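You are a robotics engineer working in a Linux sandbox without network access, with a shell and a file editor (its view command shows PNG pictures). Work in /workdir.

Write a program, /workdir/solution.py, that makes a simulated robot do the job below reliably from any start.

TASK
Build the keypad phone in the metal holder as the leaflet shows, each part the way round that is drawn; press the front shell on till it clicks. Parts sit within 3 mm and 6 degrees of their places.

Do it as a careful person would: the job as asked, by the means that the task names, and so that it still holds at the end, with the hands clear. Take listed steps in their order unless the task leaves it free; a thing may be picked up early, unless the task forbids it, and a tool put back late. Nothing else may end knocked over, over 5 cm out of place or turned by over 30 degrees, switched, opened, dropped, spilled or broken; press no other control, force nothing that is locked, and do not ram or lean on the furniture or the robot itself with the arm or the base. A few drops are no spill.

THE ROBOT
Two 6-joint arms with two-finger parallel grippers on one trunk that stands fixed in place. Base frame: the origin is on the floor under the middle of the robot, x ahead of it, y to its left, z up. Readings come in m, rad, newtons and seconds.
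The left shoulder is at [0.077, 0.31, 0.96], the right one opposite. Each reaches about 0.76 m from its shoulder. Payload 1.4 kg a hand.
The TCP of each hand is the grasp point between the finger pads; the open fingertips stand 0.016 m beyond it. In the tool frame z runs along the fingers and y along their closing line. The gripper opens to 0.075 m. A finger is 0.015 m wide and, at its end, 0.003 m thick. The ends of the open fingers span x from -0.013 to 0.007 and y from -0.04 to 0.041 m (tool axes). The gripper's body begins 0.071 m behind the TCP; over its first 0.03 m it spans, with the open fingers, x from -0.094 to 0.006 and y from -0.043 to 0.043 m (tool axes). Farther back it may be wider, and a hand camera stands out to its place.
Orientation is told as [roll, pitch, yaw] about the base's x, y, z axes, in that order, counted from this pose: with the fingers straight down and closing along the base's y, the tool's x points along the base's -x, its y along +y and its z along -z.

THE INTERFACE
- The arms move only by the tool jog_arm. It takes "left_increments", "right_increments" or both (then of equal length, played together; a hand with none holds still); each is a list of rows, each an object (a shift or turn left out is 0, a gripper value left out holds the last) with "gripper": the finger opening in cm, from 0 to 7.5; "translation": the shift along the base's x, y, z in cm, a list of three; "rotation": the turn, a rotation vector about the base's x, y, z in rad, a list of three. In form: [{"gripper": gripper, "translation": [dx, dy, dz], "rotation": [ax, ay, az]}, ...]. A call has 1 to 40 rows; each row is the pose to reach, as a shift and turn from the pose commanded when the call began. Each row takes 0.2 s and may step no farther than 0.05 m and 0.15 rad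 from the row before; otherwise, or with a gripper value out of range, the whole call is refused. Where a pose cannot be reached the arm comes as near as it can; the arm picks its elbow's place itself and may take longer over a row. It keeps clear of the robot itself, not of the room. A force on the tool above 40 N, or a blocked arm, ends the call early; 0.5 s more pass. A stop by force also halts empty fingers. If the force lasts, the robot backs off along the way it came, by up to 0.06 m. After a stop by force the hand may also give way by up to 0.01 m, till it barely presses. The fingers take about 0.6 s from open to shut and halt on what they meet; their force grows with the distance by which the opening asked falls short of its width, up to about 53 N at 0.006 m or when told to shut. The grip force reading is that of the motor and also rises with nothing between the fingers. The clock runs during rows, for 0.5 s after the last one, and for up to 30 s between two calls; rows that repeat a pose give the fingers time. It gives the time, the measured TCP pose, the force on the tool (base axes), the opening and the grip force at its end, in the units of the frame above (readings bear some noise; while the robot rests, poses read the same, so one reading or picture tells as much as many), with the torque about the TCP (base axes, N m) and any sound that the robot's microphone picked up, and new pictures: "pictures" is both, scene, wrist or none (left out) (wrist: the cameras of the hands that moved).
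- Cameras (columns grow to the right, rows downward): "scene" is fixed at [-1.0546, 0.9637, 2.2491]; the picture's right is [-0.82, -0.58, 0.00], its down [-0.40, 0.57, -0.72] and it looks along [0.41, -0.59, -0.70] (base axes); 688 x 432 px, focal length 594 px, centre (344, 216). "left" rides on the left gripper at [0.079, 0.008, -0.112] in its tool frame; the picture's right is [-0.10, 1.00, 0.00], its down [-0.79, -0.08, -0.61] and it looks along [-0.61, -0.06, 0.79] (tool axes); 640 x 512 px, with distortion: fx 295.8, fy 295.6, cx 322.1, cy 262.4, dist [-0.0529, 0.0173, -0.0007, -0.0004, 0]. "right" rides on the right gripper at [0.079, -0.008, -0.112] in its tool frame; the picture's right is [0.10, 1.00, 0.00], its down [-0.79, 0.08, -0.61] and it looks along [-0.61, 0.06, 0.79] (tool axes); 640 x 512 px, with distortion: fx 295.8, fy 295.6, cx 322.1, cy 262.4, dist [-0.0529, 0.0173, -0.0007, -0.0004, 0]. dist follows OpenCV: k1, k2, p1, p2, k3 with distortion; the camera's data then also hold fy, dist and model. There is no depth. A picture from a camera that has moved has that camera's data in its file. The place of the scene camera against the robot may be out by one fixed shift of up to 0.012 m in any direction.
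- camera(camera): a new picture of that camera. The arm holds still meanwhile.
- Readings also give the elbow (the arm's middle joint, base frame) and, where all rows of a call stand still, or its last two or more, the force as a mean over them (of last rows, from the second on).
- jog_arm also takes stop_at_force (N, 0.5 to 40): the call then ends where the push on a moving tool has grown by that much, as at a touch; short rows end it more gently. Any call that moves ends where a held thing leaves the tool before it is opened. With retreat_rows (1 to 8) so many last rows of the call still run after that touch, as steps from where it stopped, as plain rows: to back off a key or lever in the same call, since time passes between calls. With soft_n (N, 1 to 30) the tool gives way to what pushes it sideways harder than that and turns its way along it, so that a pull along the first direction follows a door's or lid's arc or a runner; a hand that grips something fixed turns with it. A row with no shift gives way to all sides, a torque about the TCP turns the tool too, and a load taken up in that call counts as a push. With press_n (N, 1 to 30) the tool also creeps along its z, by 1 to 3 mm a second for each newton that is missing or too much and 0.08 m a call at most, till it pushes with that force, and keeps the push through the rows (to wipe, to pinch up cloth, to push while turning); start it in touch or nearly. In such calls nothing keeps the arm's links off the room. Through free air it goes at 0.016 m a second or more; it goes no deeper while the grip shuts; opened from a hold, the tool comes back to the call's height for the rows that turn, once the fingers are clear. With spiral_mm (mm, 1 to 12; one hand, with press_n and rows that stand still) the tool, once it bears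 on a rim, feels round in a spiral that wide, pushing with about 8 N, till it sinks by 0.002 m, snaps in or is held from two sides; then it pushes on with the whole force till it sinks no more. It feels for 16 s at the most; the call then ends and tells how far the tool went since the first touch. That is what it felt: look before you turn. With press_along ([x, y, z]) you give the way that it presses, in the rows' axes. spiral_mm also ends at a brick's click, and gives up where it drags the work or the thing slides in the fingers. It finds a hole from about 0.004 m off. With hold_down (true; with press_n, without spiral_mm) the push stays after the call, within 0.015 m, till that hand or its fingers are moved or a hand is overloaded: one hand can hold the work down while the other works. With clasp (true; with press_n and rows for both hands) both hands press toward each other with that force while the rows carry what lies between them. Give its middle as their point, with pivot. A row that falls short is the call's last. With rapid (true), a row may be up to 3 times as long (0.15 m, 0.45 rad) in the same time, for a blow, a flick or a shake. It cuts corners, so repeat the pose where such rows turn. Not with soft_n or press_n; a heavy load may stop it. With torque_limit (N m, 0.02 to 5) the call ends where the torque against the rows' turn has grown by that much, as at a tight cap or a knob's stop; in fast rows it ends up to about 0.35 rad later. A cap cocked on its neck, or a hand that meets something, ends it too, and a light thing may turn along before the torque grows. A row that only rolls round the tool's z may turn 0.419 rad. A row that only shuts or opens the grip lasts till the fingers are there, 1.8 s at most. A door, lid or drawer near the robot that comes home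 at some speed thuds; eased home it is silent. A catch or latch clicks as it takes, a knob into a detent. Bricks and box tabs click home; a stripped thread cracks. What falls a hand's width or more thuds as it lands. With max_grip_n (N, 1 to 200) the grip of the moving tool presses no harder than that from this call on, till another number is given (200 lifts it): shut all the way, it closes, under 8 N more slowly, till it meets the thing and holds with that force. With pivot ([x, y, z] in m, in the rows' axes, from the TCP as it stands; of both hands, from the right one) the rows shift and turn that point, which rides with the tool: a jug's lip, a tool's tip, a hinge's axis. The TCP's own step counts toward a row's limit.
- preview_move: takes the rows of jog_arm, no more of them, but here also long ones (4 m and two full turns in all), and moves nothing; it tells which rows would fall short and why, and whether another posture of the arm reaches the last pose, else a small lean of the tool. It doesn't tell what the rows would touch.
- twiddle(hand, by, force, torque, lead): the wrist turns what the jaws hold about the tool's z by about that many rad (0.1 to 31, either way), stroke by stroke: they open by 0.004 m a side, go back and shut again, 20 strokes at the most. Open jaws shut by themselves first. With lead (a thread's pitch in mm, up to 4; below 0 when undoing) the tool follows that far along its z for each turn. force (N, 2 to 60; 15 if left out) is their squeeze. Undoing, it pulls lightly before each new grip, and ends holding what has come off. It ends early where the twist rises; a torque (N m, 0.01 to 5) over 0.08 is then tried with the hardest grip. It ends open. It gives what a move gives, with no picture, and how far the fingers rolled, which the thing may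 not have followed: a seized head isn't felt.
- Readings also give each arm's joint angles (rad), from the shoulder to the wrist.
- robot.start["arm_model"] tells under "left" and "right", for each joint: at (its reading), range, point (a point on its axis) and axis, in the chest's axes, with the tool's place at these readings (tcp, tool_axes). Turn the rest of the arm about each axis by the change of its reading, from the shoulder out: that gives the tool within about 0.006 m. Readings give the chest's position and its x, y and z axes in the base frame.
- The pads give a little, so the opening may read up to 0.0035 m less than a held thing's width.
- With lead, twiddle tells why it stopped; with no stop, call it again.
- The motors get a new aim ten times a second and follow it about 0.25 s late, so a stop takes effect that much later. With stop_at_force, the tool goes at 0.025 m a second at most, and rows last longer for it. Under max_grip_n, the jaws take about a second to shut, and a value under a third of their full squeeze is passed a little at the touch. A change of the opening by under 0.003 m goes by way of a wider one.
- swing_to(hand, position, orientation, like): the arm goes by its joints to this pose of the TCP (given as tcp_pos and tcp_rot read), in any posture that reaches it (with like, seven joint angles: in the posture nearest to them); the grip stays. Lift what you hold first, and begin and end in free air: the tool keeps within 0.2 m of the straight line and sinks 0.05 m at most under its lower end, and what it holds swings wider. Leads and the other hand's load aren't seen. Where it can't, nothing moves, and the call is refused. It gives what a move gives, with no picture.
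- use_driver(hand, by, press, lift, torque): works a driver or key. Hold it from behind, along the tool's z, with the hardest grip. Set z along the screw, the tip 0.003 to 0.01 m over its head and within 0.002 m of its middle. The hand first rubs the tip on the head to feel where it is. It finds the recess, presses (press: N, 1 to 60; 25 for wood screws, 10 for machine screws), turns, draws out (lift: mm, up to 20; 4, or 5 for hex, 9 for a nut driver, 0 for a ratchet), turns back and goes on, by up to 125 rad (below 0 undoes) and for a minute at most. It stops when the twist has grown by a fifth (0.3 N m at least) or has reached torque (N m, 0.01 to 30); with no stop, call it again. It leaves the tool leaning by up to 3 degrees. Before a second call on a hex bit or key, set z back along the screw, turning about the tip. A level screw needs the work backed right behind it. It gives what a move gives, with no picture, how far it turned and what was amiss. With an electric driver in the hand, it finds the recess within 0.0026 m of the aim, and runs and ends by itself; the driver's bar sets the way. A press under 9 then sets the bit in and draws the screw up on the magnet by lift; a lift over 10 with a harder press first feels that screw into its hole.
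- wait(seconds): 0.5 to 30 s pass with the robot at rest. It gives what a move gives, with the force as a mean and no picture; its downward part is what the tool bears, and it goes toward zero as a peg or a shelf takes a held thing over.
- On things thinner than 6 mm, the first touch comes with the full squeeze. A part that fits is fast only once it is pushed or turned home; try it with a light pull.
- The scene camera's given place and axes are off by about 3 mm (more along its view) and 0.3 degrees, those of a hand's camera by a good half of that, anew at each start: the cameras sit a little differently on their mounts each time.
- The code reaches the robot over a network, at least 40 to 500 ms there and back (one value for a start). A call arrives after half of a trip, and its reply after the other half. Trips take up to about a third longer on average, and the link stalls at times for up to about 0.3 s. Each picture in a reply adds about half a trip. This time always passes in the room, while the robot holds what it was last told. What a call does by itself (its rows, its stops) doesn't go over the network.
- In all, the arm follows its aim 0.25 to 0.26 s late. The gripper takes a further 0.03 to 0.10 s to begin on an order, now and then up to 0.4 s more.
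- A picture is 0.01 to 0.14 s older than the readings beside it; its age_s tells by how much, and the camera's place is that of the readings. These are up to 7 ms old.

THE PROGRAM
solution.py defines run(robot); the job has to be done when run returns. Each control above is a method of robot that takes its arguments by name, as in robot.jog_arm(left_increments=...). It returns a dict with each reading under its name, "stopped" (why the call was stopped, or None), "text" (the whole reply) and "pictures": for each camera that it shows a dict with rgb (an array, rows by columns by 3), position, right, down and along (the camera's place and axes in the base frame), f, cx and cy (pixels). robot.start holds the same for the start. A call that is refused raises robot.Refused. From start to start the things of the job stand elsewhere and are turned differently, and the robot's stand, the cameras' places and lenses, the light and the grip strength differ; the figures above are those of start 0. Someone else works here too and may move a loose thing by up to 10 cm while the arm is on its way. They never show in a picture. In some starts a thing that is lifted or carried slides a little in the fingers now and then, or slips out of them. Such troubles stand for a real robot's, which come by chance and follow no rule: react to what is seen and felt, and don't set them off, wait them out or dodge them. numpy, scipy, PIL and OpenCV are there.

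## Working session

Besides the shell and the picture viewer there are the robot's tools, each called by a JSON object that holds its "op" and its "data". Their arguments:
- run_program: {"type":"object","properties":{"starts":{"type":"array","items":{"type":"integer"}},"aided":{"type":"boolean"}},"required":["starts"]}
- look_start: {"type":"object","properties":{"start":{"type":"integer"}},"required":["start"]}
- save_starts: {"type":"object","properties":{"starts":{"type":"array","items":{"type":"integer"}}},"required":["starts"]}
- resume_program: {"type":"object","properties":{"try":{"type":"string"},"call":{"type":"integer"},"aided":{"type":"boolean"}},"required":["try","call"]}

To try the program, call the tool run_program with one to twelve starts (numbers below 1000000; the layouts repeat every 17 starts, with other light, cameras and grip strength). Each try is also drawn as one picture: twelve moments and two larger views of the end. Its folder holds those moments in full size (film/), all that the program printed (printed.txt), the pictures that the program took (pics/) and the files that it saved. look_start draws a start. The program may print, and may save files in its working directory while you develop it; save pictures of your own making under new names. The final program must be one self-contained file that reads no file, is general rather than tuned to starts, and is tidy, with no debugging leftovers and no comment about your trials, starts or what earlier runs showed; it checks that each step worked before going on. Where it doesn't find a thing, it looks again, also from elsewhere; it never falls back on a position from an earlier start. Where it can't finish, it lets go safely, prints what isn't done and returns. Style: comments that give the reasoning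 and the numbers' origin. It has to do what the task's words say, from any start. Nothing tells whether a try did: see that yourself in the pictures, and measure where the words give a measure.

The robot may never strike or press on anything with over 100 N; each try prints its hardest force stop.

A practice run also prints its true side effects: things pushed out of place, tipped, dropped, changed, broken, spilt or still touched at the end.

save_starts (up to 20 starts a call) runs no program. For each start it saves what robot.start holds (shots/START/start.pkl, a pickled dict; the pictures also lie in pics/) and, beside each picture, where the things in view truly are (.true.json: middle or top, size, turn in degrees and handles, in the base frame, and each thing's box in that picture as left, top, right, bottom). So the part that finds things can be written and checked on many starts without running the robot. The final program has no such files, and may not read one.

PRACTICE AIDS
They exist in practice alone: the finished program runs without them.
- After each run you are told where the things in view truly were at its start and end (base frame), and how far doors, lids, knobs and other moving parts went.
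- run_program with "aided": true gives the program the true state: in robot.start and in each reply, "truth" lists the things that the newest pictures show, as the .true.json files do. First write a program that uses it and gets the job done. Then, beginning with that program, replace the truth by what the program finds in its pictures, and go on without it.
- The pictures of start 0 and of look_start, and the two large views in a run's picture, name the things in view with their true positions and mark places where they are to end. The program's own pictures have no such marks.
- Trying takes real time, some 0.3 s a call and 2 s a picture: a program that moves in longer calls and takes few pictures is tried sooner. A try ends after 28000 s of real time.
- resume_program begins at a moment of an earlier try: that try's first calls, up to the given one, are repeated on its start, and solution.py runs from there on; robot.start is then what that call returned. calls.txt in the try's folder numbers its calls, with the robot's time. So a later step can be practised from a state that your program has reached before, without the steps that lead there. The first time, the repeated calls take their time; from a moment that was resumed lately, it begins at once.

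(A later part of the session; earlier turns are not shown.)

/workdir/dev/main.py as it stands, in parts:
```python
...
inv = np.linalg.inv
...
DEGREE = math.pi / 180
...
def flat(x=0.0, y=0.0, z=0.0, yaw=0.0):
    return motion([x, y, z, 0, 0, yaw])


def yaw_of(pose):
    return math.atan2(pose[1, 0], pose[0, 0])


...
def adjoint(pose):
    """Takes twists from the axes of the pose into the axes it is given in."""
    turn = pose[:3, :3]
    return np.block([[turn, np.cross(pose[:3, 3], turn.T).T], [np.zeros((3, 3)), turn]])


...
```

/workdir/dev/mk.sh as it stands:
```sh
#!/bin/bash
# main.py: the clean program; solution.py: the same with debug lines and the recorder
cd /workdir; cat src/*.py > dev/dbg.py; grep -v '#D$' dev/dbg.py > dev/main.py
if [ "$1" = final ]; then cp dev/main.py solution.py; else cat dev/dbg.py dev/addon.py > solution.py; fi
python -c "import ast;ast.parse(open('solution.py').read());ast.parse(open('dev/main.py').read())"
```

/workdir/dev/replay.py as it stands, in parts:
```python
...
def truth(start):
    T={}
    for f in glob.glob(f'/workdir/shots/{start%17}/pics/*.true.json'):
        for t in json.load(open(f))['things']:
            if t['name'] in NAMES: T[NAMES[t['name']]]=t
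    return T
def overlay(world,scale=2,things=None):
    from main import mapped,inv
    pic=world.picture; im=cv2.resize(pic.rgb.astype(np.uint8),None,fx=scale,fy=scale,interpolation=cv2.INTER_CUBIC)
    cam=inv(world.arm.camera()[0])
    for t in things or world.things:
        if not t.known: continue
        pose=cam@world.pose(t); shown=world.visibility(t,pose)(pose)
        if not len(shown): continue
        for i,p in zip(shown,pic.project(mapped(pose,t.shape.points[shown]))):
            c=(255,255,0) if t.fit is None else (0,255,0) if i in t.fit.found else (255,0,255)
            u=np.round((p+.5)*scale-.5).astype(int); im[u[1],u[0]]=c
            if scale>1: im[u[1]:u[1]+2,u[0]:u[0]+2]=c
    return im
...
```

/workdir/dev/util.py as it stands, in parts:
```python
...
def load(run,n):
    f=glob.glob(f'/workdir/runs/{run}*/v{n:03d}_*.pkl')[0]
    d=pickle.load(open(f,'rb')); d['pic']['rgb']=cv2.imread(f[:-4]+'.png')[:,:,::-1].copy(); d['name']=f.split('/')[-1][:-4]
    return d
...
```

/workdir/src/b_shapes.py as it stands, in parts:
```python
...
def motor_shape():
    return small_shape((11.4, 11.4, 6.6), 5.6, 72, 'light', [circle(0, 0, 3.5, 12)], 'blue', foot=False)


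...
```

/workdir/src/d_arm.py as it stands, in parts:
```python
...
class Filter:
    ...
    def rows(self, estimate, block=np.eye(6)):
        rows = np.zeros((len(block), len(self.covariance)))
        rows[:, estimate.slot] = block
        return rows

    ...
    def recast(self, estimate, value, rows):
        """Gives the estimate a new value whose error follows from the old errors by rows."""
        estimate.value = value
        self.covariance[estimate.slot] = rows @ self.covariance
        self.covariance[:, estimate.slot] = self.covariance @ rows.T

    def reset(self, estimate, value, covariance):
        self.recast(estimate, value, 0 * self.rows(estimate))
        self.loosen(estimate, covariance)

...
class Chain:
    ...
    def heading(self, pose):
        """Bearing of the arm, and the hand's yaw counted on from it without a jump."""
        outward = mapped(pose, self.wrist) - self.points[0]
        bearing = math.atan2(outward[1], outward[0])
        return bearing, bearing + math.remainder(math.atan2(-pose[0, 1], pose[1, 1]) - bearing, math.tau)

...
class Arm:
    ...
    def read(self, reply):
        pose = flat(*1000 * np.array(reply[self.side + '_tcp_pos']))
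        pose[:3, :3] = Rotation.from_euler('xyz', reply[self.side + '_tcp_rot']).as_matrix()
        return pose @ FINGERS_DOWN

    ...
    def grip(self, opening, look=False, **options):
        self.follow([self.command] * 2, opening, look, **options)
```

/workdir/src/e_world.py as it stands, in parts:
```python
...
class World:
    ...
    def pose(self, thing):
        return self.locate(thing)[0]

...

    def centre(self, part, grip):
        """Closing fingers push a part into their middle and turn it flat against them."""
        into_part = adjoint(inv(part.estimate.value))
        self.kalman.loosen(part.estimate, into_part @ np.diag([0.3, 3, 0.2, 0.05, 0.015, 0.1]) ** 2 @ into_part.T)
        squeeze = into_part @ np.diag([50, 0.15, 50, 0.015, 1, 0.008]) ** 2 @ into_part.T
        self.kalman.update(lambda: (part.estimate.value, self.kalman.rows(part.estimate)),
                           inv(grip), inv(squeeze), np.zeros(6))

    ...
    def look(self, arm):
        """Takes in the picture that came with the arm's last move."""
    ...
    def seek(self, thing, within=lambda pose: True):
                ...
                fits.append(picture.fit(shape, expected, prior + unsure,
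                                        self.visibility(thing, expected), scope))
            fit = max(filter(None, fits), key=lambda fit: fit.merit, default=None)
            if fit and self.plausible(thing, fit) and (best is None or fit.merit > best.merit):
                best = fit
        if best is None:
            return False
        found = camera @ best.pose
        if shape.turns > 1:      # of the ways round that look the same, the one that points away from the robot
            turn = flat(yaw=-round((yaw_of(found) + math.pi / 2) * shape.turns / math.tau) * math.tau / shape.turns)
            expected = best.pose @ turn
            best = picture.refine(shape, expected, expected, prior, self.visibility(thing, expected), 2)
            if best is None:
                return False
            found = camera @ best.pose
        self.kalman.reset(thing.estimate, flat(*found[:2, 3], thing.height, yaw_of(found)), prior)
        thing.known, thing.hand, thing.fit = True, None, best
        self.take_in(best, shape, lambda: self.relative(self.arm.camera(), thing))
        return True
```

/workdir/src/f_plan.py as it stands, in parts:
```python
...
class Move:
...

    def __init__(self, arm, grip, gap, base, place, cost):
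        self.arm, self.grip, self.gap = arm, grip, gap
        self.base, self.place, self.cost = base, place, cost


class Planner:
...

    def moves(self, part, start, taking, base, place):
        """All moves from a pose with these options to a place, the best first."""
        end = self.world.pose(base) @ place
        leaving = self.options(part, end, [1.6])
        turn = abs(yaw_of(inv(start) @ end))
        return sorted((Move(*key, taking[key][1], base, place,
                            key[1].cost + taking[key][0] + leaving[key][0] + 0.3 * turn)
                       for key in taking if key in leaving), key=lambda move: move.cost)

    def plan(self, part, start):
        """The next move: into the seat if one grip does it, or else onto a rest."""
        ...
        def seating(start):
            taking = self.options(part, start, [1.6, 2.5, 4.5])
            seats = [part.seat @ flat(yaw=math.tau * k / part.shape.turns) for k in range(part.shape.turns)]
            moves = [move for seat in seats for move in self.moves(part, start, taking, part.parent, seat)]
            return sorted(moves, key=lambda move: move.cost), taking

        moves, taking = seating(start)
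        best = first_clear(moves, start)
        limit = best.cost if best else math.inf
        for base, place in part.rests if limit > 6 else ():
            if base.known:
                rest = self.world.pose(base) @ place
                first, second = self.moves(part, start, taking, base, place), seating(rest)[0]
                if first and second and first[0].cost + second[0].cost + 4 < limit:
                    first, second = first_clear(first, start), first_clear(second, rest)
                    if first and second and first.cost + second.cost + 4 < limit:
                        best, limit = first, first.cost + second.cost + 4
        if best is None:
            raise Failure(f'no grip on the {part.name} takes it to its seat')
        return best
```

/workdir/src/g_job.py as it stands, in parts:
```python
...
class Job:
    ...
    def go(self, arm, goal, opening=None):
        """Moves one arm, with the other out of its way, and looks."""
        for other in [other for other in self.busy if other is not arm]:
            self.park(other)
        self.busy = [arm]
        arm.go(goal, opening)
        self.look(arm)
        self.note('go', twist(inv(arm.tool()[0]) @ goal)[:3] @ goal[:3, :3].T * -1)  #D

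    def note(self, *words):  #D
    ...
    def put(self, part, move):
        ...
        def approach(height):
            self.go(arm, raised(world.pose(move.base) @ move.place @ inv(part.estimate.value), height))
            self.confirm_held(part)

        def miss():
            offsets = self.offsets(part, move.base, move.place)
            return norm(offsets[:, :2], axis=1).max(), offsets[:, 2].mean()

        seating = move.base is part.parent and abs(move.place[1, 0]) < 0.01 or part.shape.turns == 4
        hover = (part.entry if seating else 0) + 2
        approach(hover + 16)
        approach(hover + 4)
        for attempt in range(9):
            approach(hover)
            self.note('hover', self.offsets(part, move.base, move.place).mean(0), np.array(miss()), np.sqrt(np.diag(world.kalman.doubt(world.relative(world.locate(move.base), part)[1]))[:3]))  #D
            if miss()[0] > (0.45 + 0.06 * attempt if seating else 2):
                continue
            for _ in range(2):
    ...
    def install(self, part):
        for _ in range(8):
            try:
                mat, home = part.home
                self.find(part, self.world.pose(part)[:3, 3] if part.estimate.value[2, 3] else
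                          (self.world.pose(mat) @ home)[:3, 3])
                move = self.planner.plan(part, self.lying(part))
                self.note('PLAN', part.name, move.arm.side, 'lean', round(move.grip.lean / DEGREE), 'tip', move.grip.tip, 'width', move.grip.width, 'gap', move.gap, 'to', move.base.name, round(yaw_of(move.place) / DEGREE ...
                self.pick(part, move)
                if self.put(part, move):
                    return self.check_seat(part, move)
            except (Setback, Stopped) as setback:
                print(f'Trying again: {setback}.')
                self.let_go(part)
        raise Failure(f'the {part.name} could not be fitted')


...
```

```bash
cd /workdir; cat > dev/ed.py <<'E'
def sub(f,a,b):
    f='/workdir/src/'+f; s=open(f).read(); assert s.count(a)==1,(f,s.count(a),a); open(f,'w').write(s.replace(a,b))
E
cd dev; python - <<'E'
from ed import sub
sub('b_shapes.py',"5.6, 72,","5.6, 4,")
s=open('../src/e_world.py').read()
i=s.index("        if shape.turns > 1:      # of the ways"); j=s.index("        self.kalman.reset(")
open('../src/e_world.py','w').write(s[:i]+s[j:])
sub('e_world.py','''    def centre(self''','''    def turn(self, thing, yaw):
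        """Counts a thing's axes as turned, where it looks the same so."""
        self.kalman.recast(thing.estimate, thing.estimate.value @ flat(yaw=yaw),
                           adjoint(flat(yaw=-yaw)) @ self.kalman.rows(thing.estimate))

    def centre(self''')
sub('g_job.py','''                pass
''','''                if thing in self.mats and self.world.pose(thing)[0, 1] < 0:
                    self.world.turn(thing, math.pi)
''')
sub('g_job.py','''        seating = move.base is part.parent and abs(move.place[1, 0]) < 0.01 or part.shape.turns == 4
''','''        seating = move.seating
''')
sub('g_job.py','''        self.look(arm)
        return seating
''','''        self.look(arm)
''')
sub('g_job.py','''                if self.put(part, move):
''','''                self.put(part, move)
                if move.seating:
''')
sub('g_job.py','''                move = self.planner.plan(''','''                if part.name == 'motor' and mat.known:       # it is round, but laid out square to its mat
                    self.world.turn(part, yaw_of(inv(self.world.pose(part)) @ self.world.pose(mat)))
                move = self.planner.plan(''')
sub('f_plan.py','''base, place, cost):
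        self.arm, self.grip, self.gap = arm, grip, gap
        self.base, self.place, self.cost = base, place, cost
''','''base, place, seating, cost):
        self.arm, self.grip, self.gap = arm, grip, gap
        self.base, self.place, self.seating, self.cost = base, place, seating, cost
''')
sub('f_plan.py','def moves(self, part, start, taking, base, place):','def moves(self, part, start, taking, base, place, seating):')
sub('f_plan.py','taking[key][1], base, place,','taking[key][1], base, place, seating,')
sub('f_plan.py','taking, part.parent, seat)]','taking, part.parent, seat, True)]')
sub('f_plan.py','self.moves(part, start, taking, base, place), seating','self.moves(part, start, taking, base, place, False), seating')
E
sed -i 's/from main import/from dbg import/' replay.py; cd ..; bash dev/mk.sh; cat > dev/t_plan.py <<'E'
# plans from the true layouts, without the robot
from replay import *
from dbg import *
import pickle
class Fake:
    n=0
    def __init__(s,k): s.start=pickle.load(open(f'/workdir/shots/{k}/start.pkl','rb'))
    def preview_move(s,**k): return {'text':'every row is in reach'}
for k in map(int,sys.argv[1:]):
    job=Job(Fake(k)); w=job.world; T=truth(k); P={p.name:p for p in job.parts}
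    def tp(n):
        t=T[n]; return flat(t['centre'][0]*1e3,t['centre'][1]*1e3,t['foot_top_z'][0]*1e3,t['yaw']*DEGREE)
    for m,n,turn in ((job.mats[0],'battery',math.pi),(job.mats[1],'main board',0)):
        m.estimate.value=tp(n)@flat(yaw=turn)@inv(P[n].home[1]); m.known=True
    c=(w.pose(job.mats[0])+w.pose(job.mats[1]))/2
    job.holder.estimate.value=flat(c[0,3]+10,c[1,3],750,-math.pi/2); job.holder.known=True
    for p in job.parts: p.estimate.value=tp(p.name) if p.name in T else w.pose(p.home[0])@p.home[1]; p.known=True
    print('start',k,c[:2,3])
    for p in job.parts:
        for leg in range(3):
            t=time.time()
            try: m=job.planner.plan(p,w.pose(p))
            except Failure as e: print('  ',e); p.estimate.value=w.pose(p.parent)@p.seat; break
            end=w.pose(m.base)@m.place
            print(f'   {p.name:12s}{m.arm.side:6s}lean {m.grip.lean/DEGREE:3.0f} tip {m.grip.tip:4.1f} w {m.grip.width:4.1f} gap {m.gap} yaw {m.arm.chain.heading(w.pose(p)@m.grip.pose)[1]/DEGREE:5.0f} {m.arm.chain.heading(end@m.grip.pose)[1]/DEGREE:5.0f} cost {m.cost:4.1f} {"" if m.seating else m.base.name} {time.time()-t:.1f}s')
            p.estimate.value=end
            if m.seating: break
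E
cd dev; python t_plan.py 0 1 5 13
```

```text
start 0 [518.2  -17.16]
   rear shell  right lean  30 tip  0.6 w 52.0 gap 4.5 yaw    68    90 cost  1.7 holder 3.1s
   rear shell  left  lean  35 tip  0.6 w 52.0 gap 4.5 yaw   -90     0 cost  2.4  0.2s
   battery     left  lean  20 tip  2.9 w 52.0 gap 4.5 yaw    89   -90 cost  4.4  0.2s
   torch       left  lean  40 tip  2.9 w 15.8 gap 4.5 yaw   -91    -0 cost  3.1  0.2s
   loudspeaker left  lean  30 tip  2.9 w 23.5 gap 4.5 yaw   -91    -0 cost  2.7  0.3s
   motor       left  lean  35 tip  2.9 w 11.4 gap 4.5 yaw    -1     0 cost  2.5  0.3s
   rear camera left  lean  35 tip  2.9 w 11.6 gap 4.5 yaw    -1     0 cost  2.3  0.3s
   main board  right lean  25 tip -3.0 w 40.7 gap 4.5 yaw    -2     0 cost  1.1  0.1s
   earpiece    right lean  35 tip  1.9 w 13.5 gap 4.5 yaw    -2     0 cost  3.0  0.2s
   display     right lean  10 tip  0.8 w 43.0 gap 4.5 yaw    88   -26 cost  0.8 right mat 2.4s
   display     right lean  30 tip  0.8 w 34.7 gap 4.5 yaw    64     0 cost  1.7  0.1s
   keypad      right lean  25 tip  0.8 w 36.0 gap 4.5 yaw    -2     0 cost  1.1  0.2s
   front shell right lean  35 tip  6.0 w 52.0 gap 4.5 yaw    -2     0 cost  1.7  0.1s
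start 1 [504.16  75.27]
   rear shell  left  lean  15 tip  0.6 w 52.0 gap 4.5 yaw    13  -102 cost  1.4 holder 4.2s
   rear shell  left  lean  10 tip  0.6 w 52.0 gap 4.5 yaw    78     0 cost  1.4  0.3s
   battery     left  lean  10 tip  2.9 w 52.0 gap 4.5 yaw    90   -90 cost  1.9  0.2s
   torch       left  lean  25 tip  2.9 w 15.8 gap 4.5 yaw   -90    -0 cost  2.8  0.3s
   loudspeaker left  lean  15 tip  2.9 w 23.5 gap 4.5 yaw    -0     0 cost  1.2  0.3s
   motor       left  lean  25 tip  2.9 w 11.4 gap 4.5 yaw     0     0 cost  1.7  0.4s
   rear camera left  lean  20 tip  2.9 w 11.6 gap 4.5 yaw     0     0 cost  1.4  0.5s
   main board  left  lean  15 tip -3.0 w 40.7 gap 4.5 yaw    -4     0 cost  0.6  0.1s
   earpiece    left  lean  40 tip  1.9 w 13.5 gap 4.5 yaw    -4     0 cost  3.7  0.2s
   display     right lean  10 tip  0.8 w 34.7 gap 4.5 yaw    -4    98 cost  0.8 right mat 3.3s
   display     left  lean  25 tip  0.8 w 34.7 gap 4.5 yaw   -82     0 cost  1.6  0.2s
   keypad      right lean  30 tip  0.8 w 36.0 gap 4.5 yaw    -4     0 cost  1.5  0.2s
   front shell right lean  35 tip  6.0 w 52.0 gap 4.5 yaw    -4     0 cost  1.9  0.1s
start 5 [453.46 -41.2 ]
   rear shell  right lean  10 tip  0.6 w 52.0 gap 4.5 yaw    72     0 cost  0.7  0.4s
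   battery     left  lean  10 tip  2.9 w 52.0 gap 4.5 yaw   -87     3 cost  0.7 left mat 3.9s
   battery     left  lean  15 tip  2.9 w 36.0 gap 4.5 yaw   -87     0 cost  1.6  0.3s
   torch       left  lean  30 tip  2.9 w 15.8 gap 4.5 yaw   -87    -0 cost  2.5  0.4s
   loudspeaker left  lean  20 tip  2.9 w 23.5 gap 4.5 yaw   -87    -0 cost  2.1  0.4s
   motor       left  lean  30 tip  2.9 w 11.4 gap 4.5 yaw     3     0 cost  2.0  0.6s
   rear camera left  lean  25 tip  2.9 w 11.6 gap 4.5 yaw     3     0 cost  1.7  0.6s
   main board  right lean  10 tip -3.0 w 40.7 gap 4.5 yaw     2     0 cost  0.3  0.1s
   earpiece    right lean  15 tip  1.9 w 13.5 gap 4.5 yaw     2     0 cost  2.1  0.3s
   display     right lean  10 tip  0.8 w 43.0 gap 4.5 yaw    92   -22 cost  0.9 right mat 3.3s
   display     right lean  10 tip  0.8 w 34.7 gap 4.5 yaw    68     0 cost  0.6  0.2s
   keypad      right lean  10 tip  0.8 w 36.0 gap 4.5 yaw     2     0 cost  0.3  0.2s
   front shell right lean  10 tip  6.0 w 52.0 gap 4.5 yaw     7   116 cost  0.9 right mat 2.7s
   front shell right lean  10 tip  6.0 w 52.0 gap 4.5 yaw   -64     0 cost  0.7  0.2s
start 13 [341.6   11.12]
   rear shell  left  lean  10 tip  6.0 w 50.0 gap 4.5 yaw   -18     0 cost  3.3  0.4s
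   battery     left  lean  10 tip  2.9 w 52.0 gap 4.5 yaw    90   -90 cost  2.0  0.3s
   torch       left  lean  10 tip  2.9 w  8.0 gap 4.5 yaw     0   -90 cost  1.3  0.5s
   loudspeaker left  lean  10 tip  2.9 w 23.5 gap 4.5 yaw   -90    -0 cost  1.3  0.4s
   motor       left  lean  10 tip  2.9 w 11.4 gap 4.5 yaw     0     0 cost  0.8  0.6s
   rear camera left  lean  10 tip  2.9 w 11.6 gap 4.5 yaw     0     0 cost  0.8  0.7s
   main board  right lean  10 tip -3.0 w 40.7 gap 4.5 yaw    -2     0 cost  0.3  0.2s
   earpiece    right lean  10 tip  1.9 w 13.5 gap 4.5 yaw    -2     0 cost  1.7  0.4s
   display     left  lean   0 tip  0.8 w 34.7 gap 4.5 yaw  -182     0 cost  4.1  0.3s
   keypad      right lean  10 tip  0.8 w 36.0 gap 4.5 yaw    -2     0 cost  0.2  0.2s
   front shell right lean  10 tip  6.0 w 52.0 gap 4.5 yaw    -8     0 cost  0.3  0.2s
```

{"op": "run_program", "data": {"starts": [12,9]}}

```text
start 12: the program ran to its end; ended at 531 s after 500 calls; force stops 0; side effects: none; picture: runs/010_start12/film.png
truly, at the start (base frame, m): rear shell middle [0.397, 0.088, 0.76], turned -51.0 degrees; small battery middle [0.315, 0.29, 0.755], turned 90.0 degrees; loudspeaker middle [0.395, 0.29, 0.755], turned 0.0 degrees; rear camera middle [0.45, 0.29, 0.755], turned -90.0 degrees; vibration motor middle [0.505, 0.29, 0.755], turned -90.0 degrees; torch module middle [0.465, 0.205, 0.755], turned 0.0 degrees; main board middle [0.33, -0.035, 0.754], turned -90.0 degrees; display module middle [0.31, -0.13, 0.754], turned 90.0 degrees; earpiece middle [0.385, -0.13, 0.754], turned -90.0 degrees; keypad middle [0.465, -0.13, 0.756], turned -90.0 degrees; front shell middle [0.544, 0.022, 0.749], turned 103.0 degrees; parts rest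 middle [0.41, -0.085, 0.746], turned -90.0 degrees; parts rest middle [0.405, 0.245, 0.746], turned -90.0 degrees; mended phone middle [0.355, -0.26, 0.748], turned -86.0 degrees; boxed charger middle [0.495, -0.26, 0.749], turned -95.0 degrees; brown mailer left inner wall middle [0.355, -0.381, 0.741], turned to -0.0 degrees (shut 90.0, open 0.0)
truly, at the end (base frame, m): rear shell middle [0.405, 0.08, 0.756], turned -90.0 degrees; small battery middle [0.381, 0.08, 0.755], turned -90.0 degrees; loudspeaker middle [0.419, 0.08, 0.755], turned 90.0 degrees; torch module middle [0.453, 0.08, 0.755], turned -90.0 degrees; main board middle [0.33, -0.035, 0.754], turned -90.0 degrees; display module middle [0.31, -0.13, 0.754], turned 90.0 degrees; earpiece middle [0.385, -0.13, 0.754], turned -90.0 degrees; keypad middle [0.465, -0.13, 0.756], turned -90.0 degrees; front shell middle [0.544, 0.022, 0.749], turned 103.0 degrees; parts rest middle [0.405, 0.245, 0.746], turned -90.0 degrees; parts rest middle [0.41, -0.085, 0.746], turned -90.0 degrees; brown mailer left front ear middle [0.276, -0.455, 0.741], turned to -0.0 degrees (shut 90.0, open 0.0); brown mailer left wall top middle [0.355, -0.413, 0.741], turned to -0.0 degrees (shut 90.0, open 0.0); brown mailer left outer wall middle [0.355, -0.445, 0.741], turned to -0.0 degrees (shut 90.0, open 0.0); brown mailer left inner wall middle [0.355, -0.381, 0.741], turned to -0.0 degrees (shut 90.0, open 0.0); brown mailer front wall middle [0.275, -0.565, 0.741], turned to 0.0 degrees (shut 90.0, open 0.0)
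truly, parts that move: brown mailer left inner wall turns from 90 (shut) to 0 (open) degrees: -0 at the start, -0 to -0 on the way, -0 at the end; brown mailer left wall top turns from 90 (shut) to 0 (open) degrees: -0 at the start, -0 to -0 on the way, -0 at the end; brown mailer left outer wall turns from 90 (shut) to 0 (open) degrees: -0 at the start, -0 to -0 on the way, -0 at the end; brown mailer left back ear turns from 90 (shut) to 0 (open) degrees: 0 at the start, 0 to 0 on the way, 0 at the end; brown mailer left lid wing turns from 90 (shut) to 0 (open) degrees: 0 at the start, 0 to 0 on the way, 0 at the end; brown mailer back wall turns from 90 (shut) to 0 (open) degrees: -0 at the start, -0 to -0 on the way, -0 at the end; brown mailer left front ear turns from 90 (shut) to 0 (open) degrees: -0 at the start, -0 to -0 on the way, -0 at the end; brown mailer front wall turns from 90 (shut) to 0 (open) degrees: 0 at the start, 0 to 0 on the way, 0 at the end
.85/1
[492 514s l] go [ 1.6  -0.49  1.76] | holder:0.98/2 front :1.00/0 rear s:0.93/4 main b:0.87/0 left m:1.00/0 right :1.00/0 batter:1.00/2 keypad:0.73/1 loudsp:0.91/2 torch:1.00/1
[492 514s l] hover [-0.51 -1.68  6.74] [1.83 6.74] [0.11 0.23 0.26] | holder:0.98/2 front :1.00/0 rear s:0.93/4 main b:0.87/0 left m:1.00/0 right :1.00/0 batter:1.00/2 keypad:0.73/1 loudsp:0.91/2 torch:1.00/1
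[493 516s l] go [-1.47 -0.26 -1.38] | holder:0.97/1 front :0.97/0 rear s:0.92/3 main b:0.83/0 left m:1.00/1 right :1.00/1 batter:1.00/2 keypad:0.68/1 loudsp:0.78/2 torch:0.82/1
[493 516s l] hover [-0.25  1.73  3.62] [1.78 3.62] [0.11 0.23 0.25] | holder:0.97/1 front :0.97/0 rear s:0.92/3 main b:0.83/0 left m:1.00/1 right :1.00/1 batter:1.00/2 keypad:0.68/1 loudsp:0.78/2 torch:0.82/1
[494 519s l] go [-0.16  0.47 -0.49] | holder:0.97/2 front :1.00/0 rear s:0.91/4 main b:0.81/0 left m:1.00/1 right :1.00/0 batter:1.00/2 keypad:0.71/1 loudsp:0.88/1 torch:1.00/1
[494 519s l] hover [0.46 0.2  4.48] [0.51 4.48] [0.1  0.23 0.25] | holder:0.97/2 front :1.00/0 rear s:0.91/4 main b:0.81/0 left m:1.00/1 right :1.00/0 batter:1.00/2 keypad:0.71/1 loudsp:0.88/1 torch:1.00/1
[495 521s l] sunk [0.24 0.28 1.43] [0.38 1.43] [-0.2, 0.9, 0.3] | holder:0.97/0 front :1.00/0 rear s:0.95/3 main b:0.78/0 left m:1.00/0 right :1.00/0 batter:1.00/2 keypad:0.75/1 loudsp:0.87/1 torch:0.93/1
[496 524s l] sunk [0.24 0.28 0.81] [0.38 0.81] [-0.8, 0.4, 3.0] | holder:0.96/3 front :0.97/0 rear s:0.92/3 main b:0.80/0 left m:1.00/0 right :1.00/0 batter:1.00/1 keypad:0.70/1 loudsp:0.91/0 torch:0.91/2
[500 531s l] go [1.6  1.   1.18] | holder:0.97/4 front :0.89/1 rear s:0.93/3 main b:0.87/1 left m:1.00/0 right :1.00/0 batter:1.00/1 keypad:0.70/0 loudsp:0.84/1 torch:0.97/0 earpie:0.86/1
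[500 531s l] seat loudspeaker [0.18 0.56 0.4 ] 0.63 [-0.05  0.77  0.86  0.03] | holder:0.97/4 front :0.89/1 rear s:0.93/3 main b:0.87/1 left m:1.00/0 right :1.00/0 batter:1.00/1 keypad:0.70/0 loudsp:0.84/1 torch:0.97/0 earpie:0.86/1
Traceback (most recent call last):
  File "solution.py", line 1496, in run
    try: _run(Recorder(robot))
         ~~~~^^^^^^^^^^^^^^^^^
  File "solution.py", line 1476, in run
    job.install(part)
    ~~~~~~~~~~~^^^^^^
  File "solution.py", line 1460, in install
    move = self.planner.plan(part, self.lying(part))
  File "solution.py", line 1185, in plan
    raise Failure(f'no grip on the {part.name} takes it to its seat')
<run_path>.Failure: no grip on the motor takes it to its seat
real seconds 708

start 9: the program ran to its end; ended at 182 s after 70 calls; force stops 0; side effects: none; picture: runs/010_start9/film.png
truly, at the start (base frame, m): rear shell middle [0.462, -0.035, 0.759], turned -91.0 degrees; small battery middle [0.436, 0.175, 0.755], turned 92.0 degrees; loudspeaker middle [0.516, 0.178, 0.755], turned 2.0 degrees; rear camera middle [0.571, 0.179, 0.755], turned -88.0 degrees; vibration motor middle [0.626, 0.181, 0.755], turned -88.0 degrees; torch module middle [0.589, 0.095, 0.755], turned 2.0 degrees; main board middle [0.406, -0.147, 0.754], turned -89.0 degrees; display module middle [0.387, -0.242, 0.754], turned 91.0 degrees; earpiece middle [0.462, -0.241, 0.754], turned -89.0 degrees; keypad middle [0.542, -0.239, 0.756], turned -89.0 degrees; front shell middle [0.561, -0.147, 0.75], turned -89.0 degrees; brown mailer left front ear middle [0.376, -0.555, 0.741], turned to -0.0 degrees (shut 90.0, open 0.0); brown mailer left inner wall middle [0.455, -0.481, 0.741], turned to -0.0 degrees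 (shut 90.0, open 0.0); brown mailer left wall top middle [0.455, -0.513, 0.741], turned to -0.0 degrees (shut 90.0, open 0.0); brown mailer left outer wall middle [0.455, -0.545, 0.741], turned to -0.0 degrees (shut 90.0, open 0.0); brown mailer front wall middle [0.375, -0.665, 0.741], turned to 0.0 degrees (shut 90.0, open 0.0)
truly, at the end (base frame, m): rear shell middle [0.462, -0.035, 0.759], turned -91.0 degrees; small battery middle [0.436, 0.175, 0.755], turned 92.0 degrees; loudspeaker middle [0.516, 0.178, 0.755], turned 2.0 degrees; rear camera middle [0.571, 0.179, 0.755], turned -88.0 degrees; vibration motor middle [0.626, 0.181, 0.755], turned -88.0 degrees; torch module middle [0.589, 0.095, 0.755], turned 2.0 degrees; main board middle [0.406, -0.147, 0.754], turned -89.0 degrees; display module middle [0.387, -0.242, 0.754], turned 91.0 degrees; keypad middle [0.542, -0.239, 0.756], turned -89.0 degrees; front shell middle [0.561, -0.147, 0.75], turned -89.0 degrees; boxed charger middle [0.595, -0.36, 0.749], turned -95.0 degrees; parts rest middle [0.487, -0.195, 0.746], turned -89.0 degrees; mended phone middle [0.455, -0.36, 0.748], turned -86.0 degrees; brown mailer left inner wall middle [0.455, -0.481, 0.741], turned to -0.0 degrees (shut 90.0, open 0.0); brown mailer left lid wing middle [0.615, -0.564, 0.741], turned to 0.0 degrees (shut 90.0, open 0.0); leaflet middle [0.849, -0.03, 0.873], turned -95.0 degrees
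truly, parts that move: brown mailer left front ear turns from 90 (shut) to 0 (open) degrees: -0 at the start, -0 to -0 on the way, -0 at the end; brown mailer left inner wall turns from 90 (shut) to 0 (open) degrees: -0 at the start, -0 to -0 on the way, -0 at the end; brown mailer left wall top turns from 90 (shut) to 0 (open) degrees: -0 at the start, -0 to -0 on the way, -0 at the end; brown mailer left outer wall turns from 90 (shut) to 0 (open) degrees: -0 at the start, -0 to -0 on the way, -0 at the end; brown mailer front wall turns from 90 (shut) to 0 (open) degrees: 0 at the start, 0 to 0 on the way, 0 at the end; brown mailer left back ear turns from 90 (shut) to 0 (open) degrees: 0 at the start, 0 to 0 on the way, 0 at the end; brown mailer left lid wing turns from 90 (shut) to 0 (open) degrees: 0 at the start, 0 to 0 on the way, 0 at the end
p:0.98/1 torch:0.77/1 rear c:0.98/0 motor:0.95/0
[26 62s l] go [ 1.26 -2.07  1.2 ] | rear s:0.90/0 batter:1.00/0
[29 68s l] go [-0.4   0.83  0.34] | rear s:1.00/1 torch:0.95/2 motor:1.00/0
[29 68s l] found front shell [ 565.92 -145.58  744.1 ] -89.3 0.7 {'outline': np.float64(0.9285714285714286), 'screen window': np.float64(0.5625), 'key window': np.float64(0.5128205128205128), 'slot': np.float64(0.5714285714285714)} | front :0.79/2 rear s:1.00/1 torch:0.95/2 motor:1.00/0
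[31 74s l] go [-0.22  0.33 -0.15] | rear s:0.81/1 main b:0.97/0 batter:0.96/0
[33 79s l] go [0.21 1.15 0.79] | front :0.88/0 rear s:1.00/1 torch:0.95/1 rear c:0.98/0 motor:1.00/0
[36 91s r] go [6.02 1.13 2.41] | front :0.99/1 rear s:0.91/4 main b:0.97/1 displa:0.91/1
[39 95s r] go [ 0.11 -0.35 -0.01] | front :0.91/2 rear s:0.97/0 main b:0.96/2
[42 105s l] go [0.91 0.36 1.39] | batter:0.93/1
[45 111s l] go [0.12 0.83 0.26] | front :0.90/1 rear s:0.98/0 loudsp:0.98/1 torch:0.88/0 rear c:0.98/1 motor:0.95/0
[48 122s r] go [-0.31  1.3  -1.05] | rear s:0.81/0 main b:0.95/1 displa:0.92/0
[50 127s r] go [-0.25 -1.88  0.24] | front :0.88/1 rear s:0.99/1 keypad:0.89/8
[53 137s l] go [1.29 0.18 2.36] | rear s:0.66/0 batter:0.96/2
[55 141s l] go [-0.96  0.74 -0.62] | batter:0.84/1 loudsp:0.98/1 rear c:0.73/1
[58 150s r] go [0.11 0.15 0.68] | front :1.00/0 rear s:0.86/3 main b:0.95/1 keypad:0.68/1 displa:0.91/0
[60 154s r] go [0.41 0.48 0.72] | front :0.71/1 rear s:0.95/0 main b:0.92/1 keypad:0.76/1 displa:0.99/1
[60 154s r] found earpiece [ 468.13 -238.01  749.86] 88.0 1.3 {'outline': np.float64(0.6785714285714286), 'mark': np.float64(1.0)} | front :0.71/1 rear s:0.95/0 main b:0.92/1 keypad:0.76/1 displa:0.99/1 earpie:0.80/1
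[63 162s l] go [0.41 0.73 0.08] | 
[65 168s l] go [0.31 0.58 2.4 ] | loudsp:1.00/1 torch:0.82/1 rear c:0.92/0 motor:0.96/0
[68 177s r] go [-0.25 -0.55  0.45] | rear s:0.71/0 displa:0.92/1
[70 182s r] go [-0.6   0.43 -2.7 ] | front :0.93/1 keypad:0.83/2
Traceback (most recent call last):
  File "solution.py", line 1496, in run
    try: _run(Recorder(robot))
         ~~~~^^^^^^^^^^^^^^^^^
  File "solution.py", line 1474, in run
    job.survey()
    ~~~~~~~~~~^^
  File "solution.py", line 1311, in survey
    self.find(self.holder, np.array([430, 30, STAND]))
    ~~~~~~~~~^^^^^^^^^^^^^^^^^^^^^^^^^^^^^^^^^^^^^^^^^
  File "solution.py", line 1307, in find
    raise Failure(f'the {thing.name} is nowhere to be seen')
<run_path>.Failure: the holder is nowhere to be seen
real seconds 185
```

```bash
cd /workdir; cut -d'|' -f1 runs/010_start12/printed.txt | sed 's/np.float64//g' | cut -c1-170 | head -150
```

```text
[3 10s l] go [-1.66 -1.66 -2.63] 
[3 10s l] found front shell [546.54  22.6  745.22] 108.3 4.5 {'outline': (0.9621212121212122), 'screen window': (0.65625), 'key window': (0.76), 'slot': (0.78571428571428
[3 10s l] found rear shell [392.9   76.93 753.05] -46.5 1.2 {'outline': (0.9206349206349206), 'rim': (1.0), 'pockets': (0.9074074074074074)} 
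[3 10s l] found main board [335.43 -51.11 752.69] -85.0 1.1 {'outline': (0.8166666666666667), 'shield': (0.9821428571428571), 'dots': (0.9629629629629629)} 
[3 10s l] found display [ 323.65 -146.86  753.06] 94.9 0.8 {'outline': (1.0), 'screen': (1.0), 'flex': (1.0)} 
[3 10s l] found torch [448.84 199.84 753.03] 4.8 0.3 {'outline': (1.0), 'mark': (0.9583333333333334)} 
[3 10s l] found motor [383.49 -47.02 754.48] 0.5 0.3 {'outline': (0.7), 'mark': (0.6666666666666666)} 
[3 10s l] found earpiece [ 398.53 -142.66  750.79] 95.6 0.8 {'outline': (0.75), 'mark': (0.75)} 
[5 17s l] go [ 1.52 -0.77  0.11] 
[7 23s l] go [3.4  4.35 0.74] 
[7 23s l] found holder [403.31  75.47 750.  ] -88.2 0.0 {'outline': (0.96), 'strip': (1.0), 'screws': (0.8125)} 
[7 23s l] found right mat [413.06 -89.33 740.  ] 91.6 0.0 {'outline': (0.9775280898876404)} 
[9 29s l] go [-0.28  0.27 -0.58] 
[9 29s l] found rear camera [446.28 286.08 753.4 ] 1.3 0.5 {'outline': (1.0), 'mark': (1.0)} 
[11 35s l] go [-2.57 -2.81 -0.18] 
[11 35s l] found left mat [402.75 241.52 740.01] 90.2 0.0 {'outline': (1.0)} 
[11 35s l] found battery [312.9  286.66 752.41] 90.3 0.8 {'outline': (0.5647058823529412), 'strip': (1.0)} 
[11 35s l] found loudspeaker [393.04 286.77 751.52] 0.5 0.9 {'outline': (0.7884615384615384), 'mark': (1.0)} 
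[13 40s l] go [-1.29 -1.39  0.55] 
[16 52s r] go [-0.17 -7.81 -0.65] 
[18 57s r] go [1.58 0.61 0.33] 
[20 61s r] go [0.18 1.01 2.3 ] 
[20 61s r] found keypad [ 463.57 -132.16  750.59] -90.0 0.2 {'outline': (1.0), 'keys': (0.9523809523809523), 'green key': (0.4444444444444444), 'red key': (1.0)} 
[27 61s r] PLAN rear shell right lean 15 tip 0.6 width 52.0 gap 4.5 to holder 0 yaw 39 cost 0.8 
[28 66s r] go [-0.12 -0.63 -0.31] 
[29 69s r] go [-1.68  0.13 -2.48] 
[30 72s r] go [0.92 0.24 1.47] 
[30 72s r] hover [-0.97  0.45  7.35] 
[31 74s r] down [0.17 0.16 0.44] 
[32 76s r] down [-0.45  0.09  0.32] 
[33 78s r] shut 51.6 52.0 11.9 
[34 80s r] lifted 51.6 [-0.01 -0.11  0.36  0.    0.01 -0.  ] [-0.16  0.46  0.69  0.01  0.   -0.  ] 
[35 85s r] go [ 1.01 -0.13 -1.88] 
[36 88s r] go [ 1.59 -0.2   1.17] 
[37 90s r] go [-0.03  0.67 -0.75] 
[37 90s r] hover [-0.65 -0.2   5.38] [0.98 5.38] [0.13 0.17 0.18] 
[38 93s r] go [ 0.03 -0.6  -0.38] 
[38 93s r] hover [ 0.63 -0.16  5.71] [0.95 5.71] [0.12 0.16 0.17] 
[39 96s r] go [-0.29 -0.66 -1.03] 
[39 96s r] hover [ 0.74 -0.34  5.04] [1.27 5.04] [0.12 0.15 0.16] 
[40 98s r] go [0.78 0.96 2.55] 
[40 98s r] hover [-0.99  0.68  8.62] [1.48 8.62] [0.12 0.15 0.16] 
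[41 101s r] go [-0.35  0.25 -1.25] 
[41 101s r] hover [-0.21 -0.34  4.8 ] [0.42 4.8 ] [0.12 0.15 0.16] 
[42 103s r] sunk [-0.4  -0.34  1.83] [0.56 1.83] [0.9, 0.4, 0.8] 
[43 106s r] sunk [-0.39 -0.3   1.69] [0.52 1.69] [0.1, -0.1, 2.3] 
[44 108s r] go [-1.01  0.32  0.06] 
[44 108s r] hover [-0.26 -1.09  6.09] [1.35 6.09] [0.11 0.14 0.15] 
[45 111s r] go [ 0.45 -1.18 -0.58] 
[45 111s r] hover [1.27 0.38 5.45] [1.64 5.45] [0.11 0.14 0.15] 
[46 114s r] go [0.64 0.02 0.75] 
[46 114s r] hover [-0.08  0.66  6.78] [0.69 6.78] [0.11 0.14 0.14] 
[47 116s r] sunk [-1.77  0.44  2.93] [1.92 2.93] [0.0, 0.1, 1.4] 
[48 118s r] sunk [-1.18  0.51  2.07] [1.32 2.07] [-1.6, -2.3, 2.7] 
[49 121s r] go [-0.23  1.   -0.33] 
[49 121s r] hover [-0.94 -0.35  5.69] [1.07 5.69] [0.11 0.14 0.14] 
Trying again: the rear shell does not go into its place.
[56 124s r] PLAN rear shell right lean 15 tip 0.6 width 52.0 gap 4.5 to holder 0 yaw 0 cost 0.6 
[57 128s r] go [ 1.33 -0.71  2.29] 
[58 131s r] go [-0.67  0.05 -1.58] 
[59 134s r] go [0.96 0.41 1.55] 
[59 134s r] hover [-0.97 -0.37  7.6 ] 
[60 136s r] down [-0.02 -0.33 -0.01] 
[61 138s r] shut 51.4 52.0 14.6 
[62 139s r] lifted 51.4 [ 0.04 -0.07 -0.06 -0.    0.   -0.  ] [-0.07  0.09 -0.05  0.   -0.   -0.  ] 
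[63 142s r] go [-0.22 -1.88 -3.42] 
[64 145s r] go [ 1.49 -0.45 -0.4 ] 
[65 147s r] go [-0.01  0.96  1.35] 
[65 147s r] hover [-1.01 -0.01  7.33] [1.24 7.33] [0.12 0.16 0.17] 
[66 150s r] go [-1.04 -0.91  0.13] 
[66 150s r] hover [ 0.97 -1.07  6.11] [1.53 6.11] [0.12 0.15 0.16] 
[67 153s r] go [1.49 0.7  0.54] 
[67 153s r] hover [-0.72  1.54  6.54] [1.94 6.54] [0.12 0.15 0.16] 
[68 155s r] go [ 0.06  0.39 -0.79] 
[68 155s r] hover [-0.35  0.02  5.2 ] [0.7 5.2] [0.12 0.15 0.15] 
[69 158s r] go [ 0.15  0.13 -0.06] 
[69 158s r] hover [-0.17  0.09  5.93] [0.2  5.93] [0.11 0.14 0.15] 
[70 160s r] sunk [ 0.18 -0.35  1.08] [0.41 1.08] [-0.2, -1.6, 0.3] 
[71 162s r] sunk [-0.05 -0.22  0.35] [0.23 0.35] [0.1, 0.0, 1.2] 
[75 170s r] go [-0.79 -0.04  1.63] 
[75 170s r] seat rear shell [ 0.35 -0.15  0.15] 0.45 [0.2  0.17 0.09 0.13] 
[367 170s r] PLAN battery left lean 10 tip 2.9 width 52.0 gap 4.5 to left mat 66 yaw 90 cost 0.9 
[369 209s l] go [-3.57 -1.48 -1.06] 
[370 211s l] go [ 0.63  0.26 -0.07] 
[371 214s l] go [-0.21 -0.34 -1.22] 
[371 214s l] hover [ 0.36 -0.26  5.6 ] 
[372 216s l] down [1.25 0.57 0.64] 
[373 218s l] down [ 1.44 -0.92 -0.45] 
[374 220s l] shut 51.4 52.0 12.2 
[375 222s l] lifted 51.4 [1.87 0.02 0.28 0.01 0.02 0.  ] [ 0.74  0.09  0.19  0.01 -0.01  0.  ] 
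[376 230s l] go [ 0.94 -1.92 -0.64] 
[377 232s l] go [-0.36  0.05 -0.34] 
[378 235s l] go [ 0.12  0.99 -0.77] 
[378 235s l] hover [-0.32  0.9   1.18] [0.99 1.18] [0.45 0.31 0.38] 
[379 237s l] sunk [0.18 0.17 0.43] [0.31 0.43] [0.5, 1.0, 1.1] 
[380 239s l] sunk [0.31 0.11 0.33] [0.38 0.33] [-0.3, 0.3, 2.1] 
[384 242s l] PLAN battery left lean 10 tip 2.9 width 36.0 gap 4.5 to rear shell 0 yaw 66 cost 1.2 
[385 250s l] go [1.86 0.34 2.41] 
[386 252s l] go [-0.86 -0.33 -1.91] 
[387 255s l] go [ 0.47 -0.9  -0.04] 
[387 255s l] hover [0.6 0.9 6.7] 
[388 257s l] down [0.11 1.98 1.  ] 
[389 259s l] down [ 0.74  0.9  -0.16] 
[390 261s l] shut 35.3 36.0 12.8 
[391 262s l] lifted 35.3 [ 1.58 -0.04  0.09 -0.    0.01  0.  ] [ 0.03  1.07  0.23  0.01 -0.    0.  ] 
[392 269s l] go [1.14 0.69 1.83] 
[393 272s l] go [-0.99  0.34 -0.59] 
[394 274s l] go [ 0.56  0.07 -1.76] 
[394 274s l] hover [-0.16  0.49  3.21] [0.57 3.21] [0.14 0.28 0.31] 
[395 277s l] go [0.71 0.47 1.83] 
[395 277s l] hover [-0.33  0.92  6.88] [0.98 6.88] [0.13 0.27 0.3 ] 
[396 280s l] go [-0.08 -0.41 -0.79] 
[396 280s l] hover [ 0.5  -0.09  4.24] [0.57 4.24] [0.13 0.26 0.28] 
[397 282s l] go [-0.41  0.04 -0.47] 
[397 282s l] hover [ 0.02 -0.44  4.54] [0.47 4.54] [0.12 0.25 0.27] 
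[398 284s l] sunk [0.33 0.02 1.29] [0.39 1.29] [0.4, 0.4, 1.0] 
[399 287s l] sunk [0.37 0.17 0.35] [0.48 0.35] [0.6, 0.4, 1.8] 
[403 294s l] go [1.52 0.15 1.73] 
[403 294s l] seat battery [ 0.2  -0.08  0.55] 0.22 [ 0.02  1.15  1.09 -0.05] 
[405 294s l] PLAN torch left lean 10 tip 2.9 width 7.95 gap 4.5 to rear shell 0 yaw 0 cost 1.3 
[406 301s l] go [-0.44 -0.71 -1.7 ] 
[407 304s l] go [0.69 0.09 0.95] 
[408 307s l] go [0.42 1.77 1.02] 
[408 307s l] hover [-0.41 -1.79  7.63] 
[409 310s l] go [ 0.85 -0.25  0.54] 
[409 310s l] hover [-0.73  0.25  7.15] 
[410 312s l] down [ 0.98  0.35 -0.8 ] 
[411 314s l] go [-0.17  0.78  0.15] 
[411 314s l] down [ 0.22 -0.81  0.15] 
[412 316s l] shut 6.7 7.95 41.5 
[413 318s l] slid [-1.4   0.01  1.83  0.    0.18 -0.  ] 
[413 318s l] lifted 6.7 [-1.4   0.01  1.83  0.    0.18 -0.  ] [ 1.45  0.03  1.34  0.   -0.17 -0.  ] 
[414 326s l] go [-1.71  0.06 -1.56] 
[415 328s l] go [-0.36  1.29 -1.52] 
[415 328s l] slid [-0.97 -0.02  2.86 -0.    0.09 -0.01] 
[416 331s l] go [ 1.56 -1.27  1.31] 
[416 331s l] hover [1.54 1.57 6.64] [2.27 6.64] [0.96 0.31 1.4 ] 
[417 334s l] go [-0.19  0.38  0.66] 
[417 334s l] hover [-0.38 -0.19  5.76] [0.45 5.76] [0.81 0.27 1.2 ] 
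[418 336s l] sunk [-0.46 -0.44  3.98] [0.7  3.98] [-0.6, 0.0, 2.2] 
[419 338s l] sunk [-0.32 -0.47  3.73] [0.66 3.73] [-0.7, -0.2, 3.7] 
[420 341s l] go [ 1.88 -0.69  1.46] 
[420 341s l] hover [0.39 1.9  6.72] [1.97 6.72] [0.62 0.22 0.96] 
[421 344s l] go [1.08 1.69 1.39] 
[421 344s l] hover [-1.83  1.16  6.5 ] [2.2 6.5] [0.59 0.21 0.91] 
[422 346s l] go [-0.96  0.45  0.36] 
[422 346s l] hover [-0.25 -1.06  5.24] [1.1  5.24] [0.56 0.2  0.87] 
[423 349s l] go [2.46 0.75 1.3 ] 
[423 349s l] hover [-0.88  2.64  6.57] [2.81 6.57] [0.53 0.2  0.82] 
[424 351s l] go [2.1  1.91 1.45] 
```

```bash
cd /workdir; ls runs/010_start9/pics | head; cut -c1-200 runs/010_start9/printed.txt | head -8
```

```text
000_left.json
000_left.png
000_right.json
000_right.png
000_scene.json
000_scene.png
003_left.json
003_left.png
006_left.json
006_left.png
[3 9s l] go [-3.43 -3.07 -3.27] | 
[3 9s l] found rear shell [460.23 -27.37 751.93] -90.1 4.9 {'outline': np.float64(0.9849624060150376), 'rim': np.float64(0.8869565217391304), 'pockets': np.float64(0.9259259259259259)} | rear s:0.94/1
[3 9s l] found main board [ 407.13 -141.53  751.31] -88.3 0.8 {'outline': np.float64(1.0), 'shield': np.float64(0.875), 'dots': np.float64(0.9351851851851852)} | rear s:0.94/1 main b:0.94/1
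[3 9s l] found battery [433.46 180.04 752.63] 92.5 0.4 {'outline': np.float64(0.9879518072289156), 'strip': np.float64(1.0)} | rear s:0.94/1 main b:0.94/1 batter:0.99/0
[3 9s l] found display [ 390.8  -238.55  751.31] 91.7 0.5 {'outline': np.float64(0.5), 'screen': np.float64(1.0), 'flex': np.float64(0.5769230769230769)} | rear s:0.94/1 main b:0.94/1 batter:0.99/0 di
[3 9s l] found rear camera [569.72 186.67 750.44] 0.2 0.4 {'outline': np.float64(0.90625), 'mark': np.float64(0.9)} | rear s:0.94/1 main b:0.94/1 batter:0.99/0 displa:0.77/0 rear c:0.90/0
[3 9s l] found motor [623.59 188.62 751.08] 38.3 0.5 {'outline': np.float64(1.0), 'mark': np.float64(1.0)} | rear s:0.94/1 main b:0.94/1 batter:0.99/0 displa:0.77/0 rear c:0.90/0 motor:1.00/0
[5 16s l] go [ 2.78  1.6  -1.4 ] | rear s:0.98/2 main b:0.87/1 batter:0.93/1 displa:0.76/0 rear c:0.92/0 motor:0.91/0
```

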